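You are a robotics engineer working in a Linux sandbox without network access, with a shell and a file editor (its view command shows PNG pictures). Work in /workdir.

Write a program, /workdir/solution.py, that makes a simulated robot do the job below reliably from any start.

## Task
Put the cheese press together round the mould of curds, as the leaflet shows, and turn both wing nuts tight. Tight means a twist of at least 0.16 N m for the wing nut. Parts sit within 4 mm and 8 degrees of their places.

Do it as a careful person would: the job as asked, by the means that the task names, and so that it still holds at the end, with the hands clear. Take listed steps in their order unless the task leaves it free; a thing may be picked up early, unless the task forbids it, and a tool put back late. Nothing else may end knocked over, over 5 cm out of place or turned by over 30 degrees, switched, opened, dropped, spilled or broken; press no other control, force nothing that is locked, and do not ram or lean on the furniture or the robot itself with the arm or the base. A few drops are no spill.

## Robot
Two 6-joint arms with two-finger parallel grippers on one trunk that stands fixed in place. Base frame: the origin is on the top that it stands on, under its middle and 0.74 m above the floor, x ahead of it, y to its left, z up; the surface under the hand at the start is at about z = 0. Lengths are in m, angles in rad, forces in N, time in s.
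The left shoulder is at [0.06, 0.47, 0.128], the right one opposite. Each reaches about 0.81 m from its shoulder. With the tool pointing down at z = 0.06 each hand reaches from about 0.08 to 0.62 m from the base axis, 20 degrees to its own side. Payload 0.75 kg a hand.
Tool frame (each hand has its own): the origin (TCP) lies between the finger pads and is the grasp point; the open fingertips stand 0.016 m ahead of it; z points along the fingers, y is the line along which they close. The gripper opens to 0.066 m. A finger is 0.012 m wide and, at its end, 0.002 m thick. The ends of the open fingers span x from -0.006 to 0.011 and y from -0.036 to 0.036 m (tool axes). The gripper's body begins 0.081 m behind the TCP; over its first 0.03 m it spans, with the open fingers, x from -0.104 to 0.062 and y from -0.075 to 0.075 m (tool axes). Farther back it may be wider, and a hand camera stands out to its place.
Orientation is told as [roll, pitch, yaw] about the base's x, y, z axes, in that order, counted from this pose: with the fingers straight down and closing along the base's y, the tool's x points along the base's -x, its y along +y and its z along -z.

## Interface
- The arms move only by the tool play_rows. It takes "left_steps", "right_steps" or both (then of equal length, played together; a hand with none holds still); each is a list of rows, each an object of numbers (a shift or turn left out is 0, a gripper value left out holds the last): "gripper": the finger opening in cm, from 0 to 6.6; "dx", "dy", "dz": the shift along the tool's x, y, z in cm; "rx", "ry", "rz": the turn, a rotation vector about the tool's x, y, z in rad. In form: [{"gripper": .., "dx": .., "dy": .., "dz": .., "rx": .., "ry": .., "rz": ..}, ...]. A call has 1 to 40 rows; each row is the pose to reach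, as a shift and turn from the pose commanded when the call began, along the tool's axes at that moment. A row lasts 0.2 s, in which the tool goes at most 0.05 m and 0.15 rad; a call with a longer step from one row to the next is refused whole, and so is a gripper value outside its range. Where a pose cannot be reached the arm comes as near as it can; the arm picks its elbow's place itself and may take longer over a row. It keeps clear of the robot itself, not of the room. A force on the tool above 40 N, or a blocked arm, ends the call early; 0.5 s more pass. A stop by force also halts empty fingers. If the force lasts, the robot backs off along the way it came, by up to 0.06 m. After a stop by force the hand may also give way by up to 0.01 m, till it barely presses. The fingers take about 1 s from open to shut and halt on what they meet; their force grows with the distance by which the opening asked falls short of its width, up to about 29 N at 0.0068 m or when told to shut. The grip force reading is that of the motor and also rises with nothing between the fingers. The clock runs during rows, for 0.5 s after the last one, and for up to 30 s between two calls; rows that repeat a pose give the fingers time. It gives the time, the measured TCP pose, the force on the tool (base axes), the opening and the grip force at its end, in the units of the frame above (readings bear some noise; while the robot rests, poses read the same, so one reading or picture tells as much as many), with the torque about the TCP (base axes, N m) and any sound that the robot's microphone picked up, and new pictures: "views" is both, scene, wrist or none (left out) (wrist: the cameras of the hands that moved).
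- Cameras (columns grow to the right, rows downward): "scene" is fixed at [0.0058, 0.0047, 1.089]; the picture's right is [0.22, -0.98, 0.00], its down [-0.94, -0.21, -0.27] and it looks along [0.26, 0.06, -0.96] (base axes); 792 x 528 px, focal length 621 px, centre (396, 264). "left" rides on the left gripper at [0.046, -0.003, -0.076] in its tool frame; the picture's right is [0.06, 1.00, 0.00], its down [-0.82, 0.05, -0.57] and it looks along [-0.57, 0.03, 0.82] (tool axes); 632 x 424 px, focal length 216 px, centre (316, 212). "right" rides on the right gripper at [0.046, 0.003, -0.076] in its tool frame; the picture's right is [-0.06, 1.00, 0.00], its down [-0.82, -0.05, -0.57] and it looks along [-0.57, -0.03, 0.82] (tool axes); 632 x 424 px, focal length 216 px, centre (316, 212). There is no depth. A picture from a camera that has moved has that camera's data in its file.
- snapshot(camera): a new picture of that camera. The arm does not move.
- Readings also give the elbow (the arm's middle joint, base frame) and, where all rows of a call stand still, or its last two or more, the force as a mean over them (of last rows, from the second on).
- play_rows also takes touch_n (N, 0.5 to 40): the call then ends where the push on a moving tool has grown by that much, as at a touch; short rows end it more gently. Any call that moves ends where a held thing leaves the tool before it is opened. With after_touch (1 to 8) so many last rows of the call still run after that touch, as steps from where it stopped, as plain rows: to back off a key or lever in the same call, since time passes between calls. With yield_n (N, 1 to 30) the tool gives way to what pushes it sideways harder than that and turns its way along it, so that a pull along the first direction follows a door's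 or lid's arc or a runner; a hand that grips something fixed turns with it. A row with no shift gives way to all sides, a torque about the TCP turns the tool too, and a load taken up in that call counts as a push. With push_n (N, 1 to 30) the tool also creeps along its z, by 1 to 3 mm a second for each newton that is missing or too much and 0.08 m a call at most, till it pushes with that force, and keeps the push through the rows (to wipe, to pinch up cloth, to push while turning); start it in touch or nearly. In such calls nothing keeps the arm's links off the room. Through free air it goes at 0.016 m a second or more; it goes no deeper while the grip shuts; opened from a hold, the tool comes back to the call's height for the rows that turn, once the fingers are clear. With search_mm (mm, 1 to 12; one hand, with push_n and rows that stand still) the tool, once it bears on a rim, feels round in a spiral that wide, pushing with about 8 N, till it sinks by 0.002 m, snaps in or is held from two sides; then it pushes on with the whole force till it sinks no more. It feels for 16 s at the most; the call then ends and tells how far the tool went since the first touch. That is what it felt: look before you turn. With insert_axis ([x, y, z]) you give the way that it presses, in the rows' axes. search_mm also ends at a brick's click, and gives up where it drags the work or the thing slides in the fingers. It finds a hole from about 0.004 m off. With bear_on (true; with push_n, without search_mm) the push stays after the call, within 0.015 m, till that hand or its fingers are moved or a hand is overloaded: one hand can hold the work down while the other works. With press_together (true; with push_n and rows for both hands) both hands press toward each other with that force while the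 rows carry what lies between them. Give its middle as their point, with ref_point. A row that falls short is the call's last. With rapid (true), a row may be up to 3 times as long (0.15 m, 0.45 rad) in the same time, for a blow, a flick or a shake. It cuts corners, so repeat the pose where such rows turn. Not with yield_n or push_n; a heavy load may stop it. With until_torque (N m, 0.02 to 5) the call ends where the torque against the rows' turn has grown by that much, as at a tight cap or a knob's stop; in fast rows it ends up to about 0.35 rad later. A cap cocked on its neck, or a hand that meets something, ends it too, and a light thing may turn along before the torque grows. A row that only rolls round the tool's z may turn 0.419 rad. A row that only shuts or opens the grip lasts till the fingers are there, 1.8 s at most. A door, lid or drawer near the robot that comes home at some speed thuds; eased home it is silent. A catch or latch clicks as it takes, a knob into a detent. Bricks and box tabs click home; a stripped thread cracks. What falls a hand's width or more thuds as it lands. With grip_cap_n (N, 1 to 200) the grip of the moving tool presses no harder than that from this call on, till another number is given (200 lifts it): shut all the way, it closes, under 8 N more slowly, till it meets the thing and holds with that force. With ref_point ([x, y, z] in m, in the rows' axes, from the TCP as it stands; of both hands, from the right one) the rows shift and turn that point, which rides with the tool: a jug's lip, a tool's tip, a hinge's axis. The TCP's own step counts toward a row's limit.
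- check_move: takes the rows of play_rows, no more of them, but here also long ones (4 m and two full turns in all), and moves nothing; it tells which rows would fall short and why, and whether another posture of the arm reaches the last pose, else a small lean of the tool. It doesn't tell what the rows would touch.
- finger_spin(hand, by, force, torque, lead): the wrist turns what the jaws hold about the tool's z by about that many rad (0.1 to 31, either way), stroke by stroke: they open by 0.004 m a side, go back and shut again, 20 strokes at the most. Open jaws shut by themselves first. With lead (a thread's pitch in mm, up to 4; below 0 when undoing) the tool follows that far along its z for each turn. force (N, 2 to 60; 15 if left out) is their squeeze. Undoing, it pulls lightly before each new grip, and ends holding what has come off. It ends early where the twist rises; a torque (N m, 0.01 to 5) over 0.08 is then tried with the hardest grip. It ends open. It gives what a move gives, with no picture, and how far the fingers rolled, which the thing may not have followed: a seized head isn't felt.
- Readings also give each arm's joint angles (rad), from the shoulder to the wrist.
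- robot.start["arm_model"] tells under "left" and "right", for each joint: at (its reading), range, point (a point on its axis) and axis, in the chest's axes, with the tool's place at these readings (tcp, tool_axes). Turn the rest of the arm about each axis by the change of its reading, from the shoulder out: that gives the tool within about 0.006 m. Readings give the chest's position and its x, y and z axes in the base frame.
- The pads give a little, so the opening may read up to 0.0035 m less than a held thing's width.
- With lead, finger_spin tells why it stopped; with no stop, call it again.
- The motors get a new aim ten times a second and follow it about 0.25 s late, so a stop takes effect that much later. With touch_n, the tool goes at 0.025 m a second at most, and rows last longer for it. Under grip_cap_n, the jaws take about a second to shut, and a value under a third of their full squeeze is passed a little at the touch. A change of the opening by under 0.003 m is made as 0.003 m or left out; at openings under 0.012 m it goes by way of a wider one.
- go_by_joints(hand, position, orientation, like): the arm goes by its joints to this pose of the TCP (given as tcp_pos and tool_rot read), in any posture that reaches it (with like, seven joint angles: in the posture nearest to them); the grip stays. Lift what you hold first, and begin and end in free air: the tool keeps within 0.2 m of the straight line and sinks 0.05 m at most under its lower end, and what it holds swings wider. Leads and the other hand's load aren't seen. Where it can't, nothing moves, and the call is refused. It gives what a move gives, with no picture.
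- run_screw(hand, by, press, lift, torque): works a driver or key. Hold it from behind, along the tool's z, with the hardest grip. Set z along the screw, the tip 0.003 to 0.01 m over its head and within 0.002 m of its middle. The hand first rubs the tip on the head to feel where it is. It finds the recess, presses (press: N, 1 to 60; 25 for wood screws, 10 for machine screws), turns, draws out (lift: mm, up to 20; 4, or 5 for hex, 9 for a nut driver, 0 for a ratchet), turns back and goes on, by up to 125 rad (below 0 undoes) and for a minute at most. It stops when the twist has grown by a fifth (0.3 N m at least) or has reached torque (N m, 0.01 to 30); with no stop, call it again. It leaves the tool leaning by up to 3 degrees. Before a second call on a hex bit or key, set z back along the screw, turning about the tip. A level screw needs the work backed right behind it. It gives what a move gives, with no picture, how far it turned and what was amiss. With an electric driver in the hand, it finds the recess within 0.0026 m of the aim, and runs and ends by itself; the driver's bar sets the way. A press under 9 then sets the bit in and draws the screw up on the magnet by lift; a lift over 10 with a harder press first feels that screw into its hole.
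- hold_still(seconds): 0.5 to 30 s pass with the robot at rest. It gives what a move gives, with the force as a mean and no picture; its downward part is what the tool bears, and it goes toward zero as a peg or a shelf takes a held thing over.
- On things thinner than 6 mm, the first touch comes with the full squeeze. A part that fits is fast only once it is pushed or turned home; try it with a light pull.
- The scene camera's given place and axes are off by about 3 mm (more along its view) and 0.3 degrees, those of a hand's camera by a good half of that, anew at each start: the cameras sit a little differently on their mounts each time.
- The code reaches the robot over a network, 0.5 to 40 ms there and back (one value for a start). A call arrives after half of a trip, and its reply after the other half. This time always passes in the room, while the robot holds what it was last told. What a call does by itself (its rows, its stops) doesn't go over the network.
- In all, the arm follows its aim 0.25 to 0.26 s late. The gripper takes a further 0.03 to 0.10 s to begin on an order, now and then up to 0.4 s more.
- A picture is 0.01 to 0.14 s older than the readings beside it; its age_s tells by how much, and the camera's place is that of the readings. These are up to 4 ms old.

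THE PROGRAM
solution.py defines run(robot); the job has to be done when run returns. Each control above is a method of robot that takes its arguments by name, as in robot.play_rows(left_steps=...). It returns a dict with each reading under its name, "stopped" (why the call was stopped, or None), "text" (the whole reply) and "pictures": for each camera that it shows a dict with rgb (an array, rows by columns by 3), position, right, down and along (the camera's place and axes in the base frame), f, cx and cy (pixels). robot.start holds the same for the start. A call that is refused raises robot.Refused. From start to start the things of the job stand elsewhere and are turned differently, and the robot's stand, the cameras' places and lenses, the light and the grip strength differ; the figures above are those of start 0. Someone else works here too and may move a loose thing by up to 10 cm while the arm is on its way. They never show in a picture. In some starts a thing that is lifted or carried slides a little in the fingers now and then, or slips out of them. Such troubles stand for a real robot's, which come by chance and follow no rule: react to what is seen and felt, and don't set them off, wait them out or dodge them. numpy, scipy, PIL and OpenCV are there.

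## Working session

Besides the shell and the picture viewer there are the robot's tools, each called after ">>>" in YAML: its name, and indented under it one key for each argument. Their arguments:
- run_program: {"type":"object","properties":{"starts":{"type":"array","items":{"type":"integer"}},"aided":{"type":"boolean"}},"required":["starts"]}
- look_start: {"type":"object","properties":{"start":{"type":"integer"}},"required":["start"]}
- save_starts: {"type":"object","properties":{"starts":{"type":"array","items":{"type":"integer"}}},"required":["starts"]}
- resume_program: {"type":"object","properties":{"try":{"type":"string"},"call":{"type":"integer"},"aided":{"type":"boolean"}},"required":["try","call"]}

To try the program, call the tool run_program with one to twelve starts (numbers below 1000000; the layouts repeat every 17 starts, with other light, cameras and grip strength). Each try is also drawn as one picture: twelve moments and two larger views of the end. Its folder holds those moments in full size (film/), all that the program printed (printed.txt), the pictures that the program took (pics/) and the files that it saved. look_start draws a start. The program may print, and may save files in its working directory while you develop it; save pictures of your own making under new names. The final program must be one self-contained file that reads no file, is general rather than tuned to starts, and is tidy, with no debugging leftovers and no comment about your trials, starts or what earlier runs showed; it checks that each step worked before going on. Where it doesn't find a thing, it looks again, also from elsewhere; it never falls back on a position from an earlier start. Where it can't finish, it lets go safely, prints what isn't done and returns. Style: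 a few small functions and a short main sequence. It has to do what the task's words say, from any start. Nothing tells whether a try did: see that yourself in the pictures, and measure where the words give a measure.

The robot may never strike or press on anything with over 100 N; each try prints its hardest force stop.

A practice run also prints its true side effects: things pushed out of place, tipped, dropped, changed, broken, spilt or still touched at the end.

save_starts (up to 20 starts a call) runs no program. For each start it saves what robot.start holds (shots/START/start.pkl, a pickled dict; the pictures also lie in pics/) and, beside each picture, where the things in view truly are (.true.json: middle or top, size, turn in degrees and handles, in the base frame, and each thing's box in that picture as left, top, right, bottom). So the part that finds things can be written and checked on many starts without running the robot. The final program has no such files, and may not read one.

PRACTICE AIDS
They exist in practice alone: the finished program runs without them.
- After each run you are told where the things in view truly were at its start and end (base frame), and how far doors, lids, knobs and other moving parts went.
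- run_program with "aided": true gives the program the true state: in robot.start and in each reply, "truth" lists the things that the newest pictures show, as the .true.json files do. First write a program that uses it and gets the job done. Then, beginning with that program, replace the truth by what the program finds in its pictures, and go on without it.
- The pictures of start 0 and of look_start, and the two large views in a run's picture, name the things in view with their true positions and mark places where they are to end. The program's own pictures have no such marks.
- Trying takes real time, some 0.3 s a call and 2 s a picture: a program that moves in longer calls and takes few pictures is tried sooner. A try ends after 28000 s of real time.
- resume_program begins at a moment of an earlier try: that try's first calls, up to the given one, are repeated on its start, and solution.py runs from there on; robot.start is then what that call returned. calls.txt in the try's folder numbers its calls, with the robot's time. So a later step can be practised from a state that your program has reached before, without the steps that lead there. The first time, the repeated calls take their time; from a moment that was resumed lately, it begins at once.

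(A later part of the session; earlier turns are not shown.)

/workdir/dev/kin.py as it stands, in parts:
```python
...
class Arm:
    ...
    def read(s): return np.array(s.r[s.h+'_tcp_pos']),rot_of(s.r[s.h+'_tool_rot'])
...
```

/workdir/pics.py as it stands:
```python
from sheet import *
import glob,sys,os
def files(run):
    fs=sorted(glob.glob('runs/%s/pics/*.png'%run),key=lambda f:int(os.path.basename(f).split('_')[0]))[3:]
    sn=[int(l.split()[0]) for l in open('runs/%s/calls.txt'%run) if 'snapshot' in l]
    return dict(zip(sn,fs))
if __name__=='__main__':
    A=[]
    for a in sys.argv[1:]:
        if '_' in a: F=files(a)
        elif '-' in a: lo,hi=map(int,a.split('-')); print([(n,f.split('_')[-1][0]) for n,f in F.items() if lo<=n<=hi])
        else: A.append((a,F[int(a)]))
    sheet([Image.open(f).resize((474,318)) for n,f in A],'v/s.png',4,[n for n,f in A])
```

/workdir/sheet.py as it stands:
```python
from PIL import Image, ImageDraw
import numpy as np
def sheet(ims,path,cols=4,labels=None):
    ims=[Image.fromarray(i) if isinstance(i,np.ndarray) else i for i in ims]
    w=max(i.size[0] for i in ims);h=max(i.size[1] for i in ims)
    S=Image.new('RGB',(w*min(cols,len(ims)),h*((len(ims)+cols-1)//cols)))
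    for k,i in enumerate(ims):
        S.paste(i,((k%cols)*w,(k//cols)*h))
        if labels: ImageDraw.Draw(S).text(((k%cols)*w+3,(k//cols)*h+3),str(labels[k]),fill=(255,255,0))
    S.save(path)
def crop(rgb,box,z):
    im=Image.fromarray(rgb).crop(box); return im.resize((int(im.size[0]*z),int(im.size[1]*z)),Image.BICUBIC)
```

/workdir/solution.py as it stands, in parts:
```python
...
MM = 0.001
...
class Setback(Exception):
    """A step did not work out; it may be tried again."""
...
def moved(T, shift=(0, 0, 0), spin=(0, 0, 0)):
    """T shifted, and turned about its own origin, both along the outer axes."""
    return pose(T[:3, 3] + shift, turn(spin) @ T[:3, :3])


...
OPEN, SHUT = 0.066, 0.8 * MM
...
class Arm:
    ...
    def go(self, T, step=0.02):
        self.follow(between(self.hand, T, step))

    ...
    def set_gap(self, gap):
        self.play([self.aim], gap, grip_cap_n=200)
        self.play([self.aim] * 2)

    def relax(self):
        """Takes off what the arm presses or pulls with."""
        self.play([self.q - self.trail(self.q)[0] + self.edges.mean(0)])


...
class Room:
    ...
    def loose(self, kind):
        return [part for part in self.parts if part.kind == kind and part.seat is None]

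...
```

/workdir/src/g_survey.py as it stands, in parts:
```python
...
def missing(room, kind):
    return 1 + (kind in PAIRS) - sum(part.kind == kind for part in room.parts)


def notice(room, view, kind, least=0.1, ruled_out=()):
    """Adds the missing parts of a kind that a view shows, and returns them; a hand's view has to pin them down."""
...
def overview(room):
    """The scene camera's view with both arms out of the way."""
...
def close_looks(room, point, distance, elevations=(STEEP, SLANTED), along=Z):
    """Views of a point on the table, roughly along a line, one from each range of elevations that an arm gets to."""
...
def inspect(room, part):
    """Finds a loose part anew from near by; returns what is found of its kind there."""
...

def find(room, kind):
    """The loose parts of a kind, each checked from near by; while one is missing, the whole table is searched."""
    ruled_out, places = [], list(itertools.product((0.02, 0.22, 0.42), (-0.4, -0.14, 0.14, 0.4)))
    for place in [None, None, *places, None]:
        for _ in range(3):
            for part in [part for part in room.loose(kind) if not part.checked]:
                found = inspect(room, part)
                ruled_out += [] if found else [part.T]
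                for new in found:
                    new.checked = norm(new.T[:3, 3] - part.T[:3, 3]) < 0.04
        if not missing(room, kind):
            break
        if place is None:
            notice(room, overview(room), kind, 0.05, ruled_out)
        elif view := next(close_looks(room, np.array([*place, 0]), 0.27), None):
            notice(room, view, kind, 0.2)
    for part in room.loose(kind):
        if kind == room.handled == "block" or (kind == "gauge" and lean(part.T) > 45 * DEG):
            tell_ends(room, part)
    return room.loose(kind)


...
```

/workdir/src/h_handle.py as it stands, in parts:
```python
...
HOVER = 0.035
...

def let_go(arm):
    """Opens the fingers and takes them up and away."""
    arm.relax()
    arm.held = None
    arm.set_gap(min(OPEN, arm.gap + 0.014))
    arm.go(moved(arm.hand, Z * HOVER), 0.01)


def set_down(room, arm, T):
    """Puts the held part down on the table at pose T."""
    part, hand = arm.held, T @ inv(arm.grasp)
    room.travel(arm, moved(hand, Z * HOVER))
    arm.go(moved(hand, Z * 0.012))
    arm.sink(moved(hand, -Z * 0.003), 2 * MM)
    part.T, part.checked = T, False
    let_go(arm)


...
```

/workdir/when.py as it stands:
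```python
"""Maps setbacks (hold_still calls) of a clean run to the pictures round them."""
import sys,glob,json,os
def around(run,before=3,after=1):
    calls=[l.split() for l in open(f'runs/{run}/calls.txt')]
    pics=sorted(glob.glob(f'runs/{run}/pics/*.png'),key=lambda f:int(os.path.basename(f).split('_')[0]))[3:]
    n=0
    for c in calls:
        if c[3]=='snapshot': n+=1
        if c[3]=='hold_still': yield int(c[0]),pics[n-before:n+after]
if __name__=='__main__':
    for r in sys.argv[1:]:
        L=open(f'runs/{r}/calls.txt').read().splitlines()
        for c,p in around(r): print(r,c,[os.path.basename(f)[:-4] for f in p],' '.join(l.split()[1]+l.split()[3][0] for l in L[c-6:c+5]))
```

>>> resume_program:
  try: "056_start65"
  call: 1307
  aided: true

```text
start 65: the program ran to its end; ended at 2612 s after 10 calls; force stops 0; side effects: none; picture: runs/062_start65/film.png
truly, at the start (base frame, m): cheese press base middle [0.205, 0.041, 0.1], turned -97.0 degrees; drip tray middle [0.373, 0.204, 0.007], turned -91.0 degrees; draining dish middle [0.202, 0.266, 0.011], turned -88.0 degrees; curd mould middle [0.145, -0.204, 0.035], turned -7.0 degrees; wooden follower middle [0.308, -0.406, 0.015], turned -114.0 degrees; pusher block middle [0.315, -0.169, 0.017], turned -9.0 degrees; pressure bar middle [0.339, -0.002, 0.01], turned -83.0 degrees; pressure gauge middle [0.305, 0.375, 0.036], turned -90.0 degrees; press spring middle [0.061, 0.053, 0.015], turned 66.0 degrees; brass collar middle [-0.001, 0.223, 0.004], turned 152.0 degrees; press spring middle [0.058, -0.172, 0.015], turned -69.0 degrees; brass collar middle [0.006, -0.127, 0.004], turned -168.0 degrees; wing nut middle [0.096, 0.22, 0.008], turned 95.0 degrees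; wing nut middle [0.196, -0.367, 0.008], turned -16.0 degrees; leaflet middle [0.593, -0.007, 0.133], turned -90.0 degrees
truly, at the end (base frame, m): cheese press base middle [0.205, 0.041, 0.1], turned -97.0 degrees; drip tray middle [0.206, 0.041, 0.037], turned -162.0 degrees; draining dish middle [0.205, 0.041, 0.044], turned -97.0 degrees; curd mould middle [0.205, 0.041, 0.073], turned 44.0 degrees; wooden follower middle [0.205, 0.04, 0.101], turned -137.0 degrees; pusher block middle [0.206, 0.04, 0.115], turned -5.0 degrees; pressure bar middle [0.205, 0.042, 0.142], turned -98.0 degrees; pressure gauge middle [0.205, 0.042, 0.166], turned -98.0 degrees; brass collar middle [0.217, 0.128, 0.186], turned -171.0 degrees; press spring middle [0.194, -0.045, 0.167], turned -137.0 degrees; brass collar middle [0.194, -0.046, 0.186], turned -152.0 degrees; wing nut middle [0.217, 0.128, 0.209], turned 148.0 degrees; wing nut middle [0.325, -0.307, 0.007], turned -9.0 degrees; dairy towel middle [0.58, -0.37, 0.008], turned -82.0 degrees; leaflet middle [0.593, -0.007, 0.133], turned -90.0 degrees
2.0 0.0199 [([0.325, -0.307, 0.007], -9.0, 119, [-0.006, 0.019])]
2.5 0.0249 [([0.325, -0.307, 0.007], -9.0, 119, [-0.006, 0.019])]
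1.6 0.016 [([0.325, -0.307, 0.007], -9.0, 119, [-0.006, 0.019])]
2.5 0.0249 [([0.325, -0.307, 0.007], -9.0, 119, [-0.006, 0.019])]
1.0 0.0097 [([0.325, -0.307, 0.007], -9.0, 119, [-0.006, 0.019])]
```

```bash
cd /workdir && cp clean_056.py solution.py
```

```text
(no output)
```

```bash
cd /workdir && cp -r src src_056 && python - <<'E'
def sub(f,a,b):
    s=open(f).read(); assert s.count(a)==1,(f,a,s.count(a)); open(f,'w').write(s.replace(a,b))
f='src/h_handle.py'
sub(f,'''def let_go(arm):
    """Opens the fingers and takes them up and away."""
    arm.relax()
    arm.held = None
    arm.set_gap(min(OPEN, arm.gap + 0.014))
    arm.go(moved(arm.hand, Z * HOVER), 0.01)
''','''def let_go(arm, rise=HOVER):
    """Opens the fingers and takes them up and away."""
    arm.relax()
    arm.held = None
    arm.set_gap(min(OPEN, arm.gap + 0.014))
    arm.go(moved(arm.hand, Z * rise), 0.01)


def shake_off(arm):
    """Lets go of a nut with a twitch of the jaws, as its wings may be wedged on a finger, and feels that it is gone."""
    nut, twitch = arm.held, 5 * MM
    let_go(arm, twitch)
    arm.set_gap(arm.gap - twitch)
    arm.go(moved(arm.hand, Z * (HOVER - twitch)), 0.01)
    arm.set_gap(0.0)
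    if arm.gap > SHUT:
        arm.held = nut
        raise Setback("the nut clings to the fingers")
''')
sub(f,'''    part.T, part.checked = T, False
    let_go(arm)
''','''    part.T, part.checked = T, False
    (shake_off if part.kind == "nut" else let_go)(arm)
''')
f='src/g_survey.py'
sub(f,'''def find(room, kind):
    """The loose parts of a kind, each checked from near by; while one is missing, the whole table is searched."""
    ruled_out, places = [], list(itertools.product((0.02, 0.22, 0.42), (-0.4, -0.14, 0.14, 0.4)))
    for place in [None, None, *places, None]:
        for _ in range(3):
            for part in [part for part in room.loose(kind) if not part.checked]:
                found = inspect(room, part)
                ruled_out += [] if found else [part.T]
                for new in found:
                    new.checked = norm(new.T[:3, 3] - part.T[:3, 3]) < 0.04
        if not missing(room, kind):
            break
        if place is None:
            notice(room, overview(room), kind, 0.05, ruled_out)
        elif view := next(close_looks(room, np.array([*place, 0]), 0.27), None):
            notice(room, view, kind, 0.2)
''','''def check_loose(room, kind):
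    """Checks the loose parts of a kind from near by; returns the poses at which there was none."""
    ruled_out = []
    for _ in range(3):
        for part in [part for part in room.loose(kind) if not part.checked]:
            found = inspect(room, part)
            ruled_out += [] if found else [part.T]
            for new in found:
                new.checked = norm(new.T[:3, 3] - part.T[:3, 3]) < 0.04
    return ruled_out


def find(room, kind):
    """The loose parts of a kind, each checked from near by; while one is missing, the whole table is searched."""
    ruled_out, places = check_loose(room, kind), itertools.product((0.02, 0.22, 0.42), (-0.4, -0.14, 0.14, 0.4))
    for place in [None, None, *places, None]:
        if not missing(room, kind):
            break
        if place is None:
            notice(room, overview(room), kind, 0.05, ruled_out)
        elif view := next(close_looks(room, np.array([*place, 0]), 0.27), None):
            notice(room, view, kind, 0.2)
        ruled_out += check_loose(room, kind)
''')
E
python final.py && awk 'length>130' solution.py | wc -l && cp solution.py clean_063.py && diff clean_056.py solution.py; python -c "import solution"; grep -n "let_go" solution.py; sed -n '/    def route/,/^$/p;/    def can_leave/,/^$/p' solution.py
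```

```text
2150 lines
0
1221a1222,1233
> def check_loose(room, kind):
>     """Checks the loose parts of a kind from near by; returns the poses at which there was none."""
>     ruled_out = []
>     for _ in range(3):
>         for part in [part for part in room.loose(kind) if not part.checked]:
>             found = inspect(room, part)
>             ruled_out += [] if found else [part.T]
>             for new in found:
>                 new.checked = norm(new.T[:3, 3] - part.T[:3, 3]) < 0.04
>     return ruled_out
> 
> 
1224c1236
<     ruled_out, places = [], list(itertools.product((0.02, 0.22, 0.42), (-0.4, -0.14, 0.14, 0.4)))
---
>     ruled_out, places = check_loose(room, kind), itertools.product((0.02, 0.22, 0.42), (-0.4, -0.14, 0.14, 0.4))
1226,1231d1237
<         for _ in range(3):
<             for part in [part for part in room.loose(kind) if not part.checked]:
<                 found = inspect(room, part)
<                 ruled_out += [] if found else [part.T]
<                 for new in found:
<                     new.checked = norm(new.T[:3, 3] - part.T[:3, 3]) < 0.04
1237a1244
>         ruled_out += check_loose(room, kind)
1516c1523
< def let_go(arm):
---
> def let_go(arm, rise=HOVER):
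1521c1528,1540
<     arm.go(moved(arm.hand, Z * HOVER), 0.01)
---
>     arm.go(moved(arm.hand, Z * rise), 0.01)
> 
> 
> def shake_off(arm):
>     """Lets go of a nut with a twitch of the jaws, as its wings may be wedged on a finger, and feels that it is gone."""
>     nut, twitch = arm.held, 5 * MM
>     let_go(arm, twitch)
>     arm.set_gap(arm.gap - twitch)
>     arm.go(moved(arm.hand, Z * (HOVER - twitch)), 0.01)
>     arm.set_gap(0.0)
>     if arm.gap > SHUT:
>         arm.held = nut
>         raise Setback("the nut clings to the fingers")
1531c1550
<     let_go(arm)
---
>     (shake_off if part.kind == "nut" else let_go)(arm)
1523:def let_go(arm, rise=HOVER):
1534:    let_go(arm, twitch)
1550:    (shake_off if part.kind == "nut" else let_go)(arm)
1760:    let_go(carry.arm)
1998:            return let_go(arm)
    def route(self, arm, A, B, gap, tries=150):
        """Poses from A to B that keep the arm and its load clear of everything, or None."""
        if direct := self.short_route(arm, A, B, gap, tries):
            return direct
        home = arm.posed([*PARKED[:4], *arm.stance(A)[4:]] if arm.held else PARKED)
        second = self.short_route(arm, home, B, gap, tries)
        first = second and self.short_route(arm, A, home, gap, tries)
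        return first and first + second

    def can_leave(self, arm, T):
        return bool(self.short_route(arm, T, arm.posed(PARKED), OPEN, 40))
```

>>> run_program:
  starts: [85,99]

```text
start 85: the program ran to its end; ended at 3244 s after 1940 calls; force stops 0; side effects: none; picture: runs/063_start85/film.png
truly, at the start (base frame, m): cheese press base middle [0.403, 0.064, 0.1], turned -2.0 degrees; drip tray middle [0.453, 0.24, 0.007], turned -72.0 degrees; draining dish middle [0.222, 0.278, 0.011], turned -42.0 degrees; curd mould middle [0.353, -0.347, 0.035], turned 22.0 degrees; wooden follower middle [0.465, -0.198, 0.015], turned -154.0 degrees; pusher block middle [0.073, -0.169, 0.017], turned 125.0 degrees; pressure bar middle [0.213, -0.013, 0.01], turned -100.0 degrees; pressure gauge middle [0.405, 0.375, 0.036], turned -90.0 degrees; press spring middle [0.336, 0.482, 0.015], turned -72.0 degrees; brass collar middle [0.28, 0.445, 0.004], turned -169.0 degrees; press spring middle [0.414, -0.069, 0.015], turned 82.0 degrees; brass collar middle [0.08, -0.07, 0.004], turned -104.0 degrees; wing nut middle [0.115, 0.049, 0.008], turned -165.0 degrees; wing nut middle [0.217, -0.264, 0.008], turned -19.0 degrees; leaflet middle [0.684, -0.018, 0.133], turned -90.0 degrees
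truly, at the end (base frame, m): cheese press base middle [0.374, 0.055, 0.1], turned -8.0 degrees; drip tray middle [0.375, 0.055, 0.037], turned -46.0 degrees; draining dish middle [0.375, 0.054, 0.044], turned 45.0 degrees; curd mould middle [0.374, 0.054, 0.073], turned -27.0 degrees; wooden follower middle [0.373, 0.055, 0.101], turned -160.0 degrees; pusher block middle [0.373, 0.055, 0.115], turned 139.0 degrees; pressure bar middle [0.373, 0.055, 0.142], turned -8.0 degrees; pressure gauge middle [0.373, 0.055, 0.166], turned 173.0 degrees; press spring middle [0.46, 0.044, 0.167], turned -37.0 degrees; brass collar middle [0.286, 0.066, 0.186], turned -141.0 degrees; press spring middle [0.286, 0.066, 0.167], turned 42.0 degrees; brass collar middle [0.46, 0.044, 0.186], turned 7.0 degrees; wing nut middle [0.287, 0.067, 0.202], turned -55.0 degrees; wing nut middle [0.461, 0.043, 0.202], turned 143.0 degrees
Setback: the left arm was stopped in row 5 (left hand): the held thing left the tool; the commanded pose is now the measured one
Setback: the nut is not in the fingers as it should be
The press is put together and both wing nuts are tight.

start 99: the program ran to its end; ended at 3014 s after 1730 calls; force stops 0; side effects: none; picture: runs/063_start99/film.png
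truly, at the start (base frame, m): cheese press base middle [0.205, 0.041, 0.1], turned -97.0 degrees; drip tray middle [0.373, 0.204, 0.007], turned -91.0 degrees; draining dish middle [0.202, 0.266, 0.011], turned -88.0 degrees; curd mould middle [0.145, -0.204, 0.035], turned -7.0 degrees; wooden follower middle [0.308, -0.406, 0.015], turned -114.0 degrees; pusher block middle [0.315, -0.169, 0.017], turned -9.0 degrees; pressure bar middle [0.339, -0.002, 0.01], turned -83.0 degrees; pressure gauge middle [0.305, 0.375, 0.036], turned -90.0 degrees; press spring middle [0.061, 0.053, 0.015], turned 66.0 degrees; brass collar middle [-0.001, 0.223, 0.004], turned 152.0 degrees; press spring middle [0.058, -0.172, 0.015], turned -69.0 degrees; brass collar middle [0.006, -0.127, 0.004], turned -168.0 degrees; wing nut middle [0.096, 0.22, 0.008], turned 95.0 degrees; wing nut middle [0.196, -0.367, 0.008], turned -16.0 degrees; leaflet middle [0.593, -0.007, 0.133], turned -90.0 degrees
truly, at the end (base frame, m): cheese press base middle [0.207, 0.041, 0.1], turned -98.0 degrees; drip tray middle [0.207, 0.04, 0.037], turned -161.0 degrees; draining dish middle [0.207, 0.042, 0.044], turned -96.0 degrees; curd mould middle [0.207, 0.041, 0.073], turned 60.0 degrees; wooden follower middle [0.207, 0.042, 0.101], turned -137.0 degrees; pusher block middle [0.206, 0.042, 0.115], turned -4.0 degrees; pressure bar middle [0.207, 0.042, 0.142], turned -98.0 degrees; pressure gauge middle [0.207, 0.041, 0.166], turned -98.0 degrees; press spring middle [0.22, 0.129, 0.167], turned 162.0 degrees; brass collar middle [0.219, 0.128, 0.186], turned -170.0 degrees; press spring middle [0.196, -0.046, 0.167], turned -144.0 degrees; brass collar middle [0.195, -0.046, 0.186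], turned 122.0 degrees; wing nut middle [0.219, 0.128, 0.202], turned 108.0 degrees; wing nut middle [0.195, -0.046, 0.202], turned 103.0 degrees; dairy towel middle [0.58, -0.37, 0.008], turned -82.0 degrees
The press is put together and both wing nuts are tight.
```

```bash
cd /workdir && python when.py 063_start85
```

```text
063_start85 403 ['425_right', '430_left', '432_left', '452_scene'] 854.9p 856.5p 857.4p 858.8p 860.8p 862.3h 863.7p 864.6p 866.3p 867.0g 875.6p
063_start85 1006 ['1032_right', '1036_right', '1038_right', '1066_scene'] 2041.5p 2042.2p 2042.9p 2044.0p 2045.0p 2046.5h 2047.4p 2048.3p 2050.1p 2050.9g 2058.0p
063_start85 1940 ['1959_left', '1976_scene', '1995_scene'] 3227.8p 3228.7p 3230.0p 3238.3p 3238.3s 3243.6h
```

```bash
cd /workdir && python - <<'E'
from pics import *
F=files('063_start85')
ns=[n for n in F if 370<=n<=415]+[n for n in F if 965<=n<=1022]
print(ns)
sheet([Image.open(F[n]).resize((474,318)) for n in ns],'v/s.png',4,[str(n) for n in ns])
E
```

```text
[373, 377, 381, 383, 388, 390, 409, 411, 413, 974, 976, 978, 982, 984, 1012, 1013, 1015, 1017, 1021]
```

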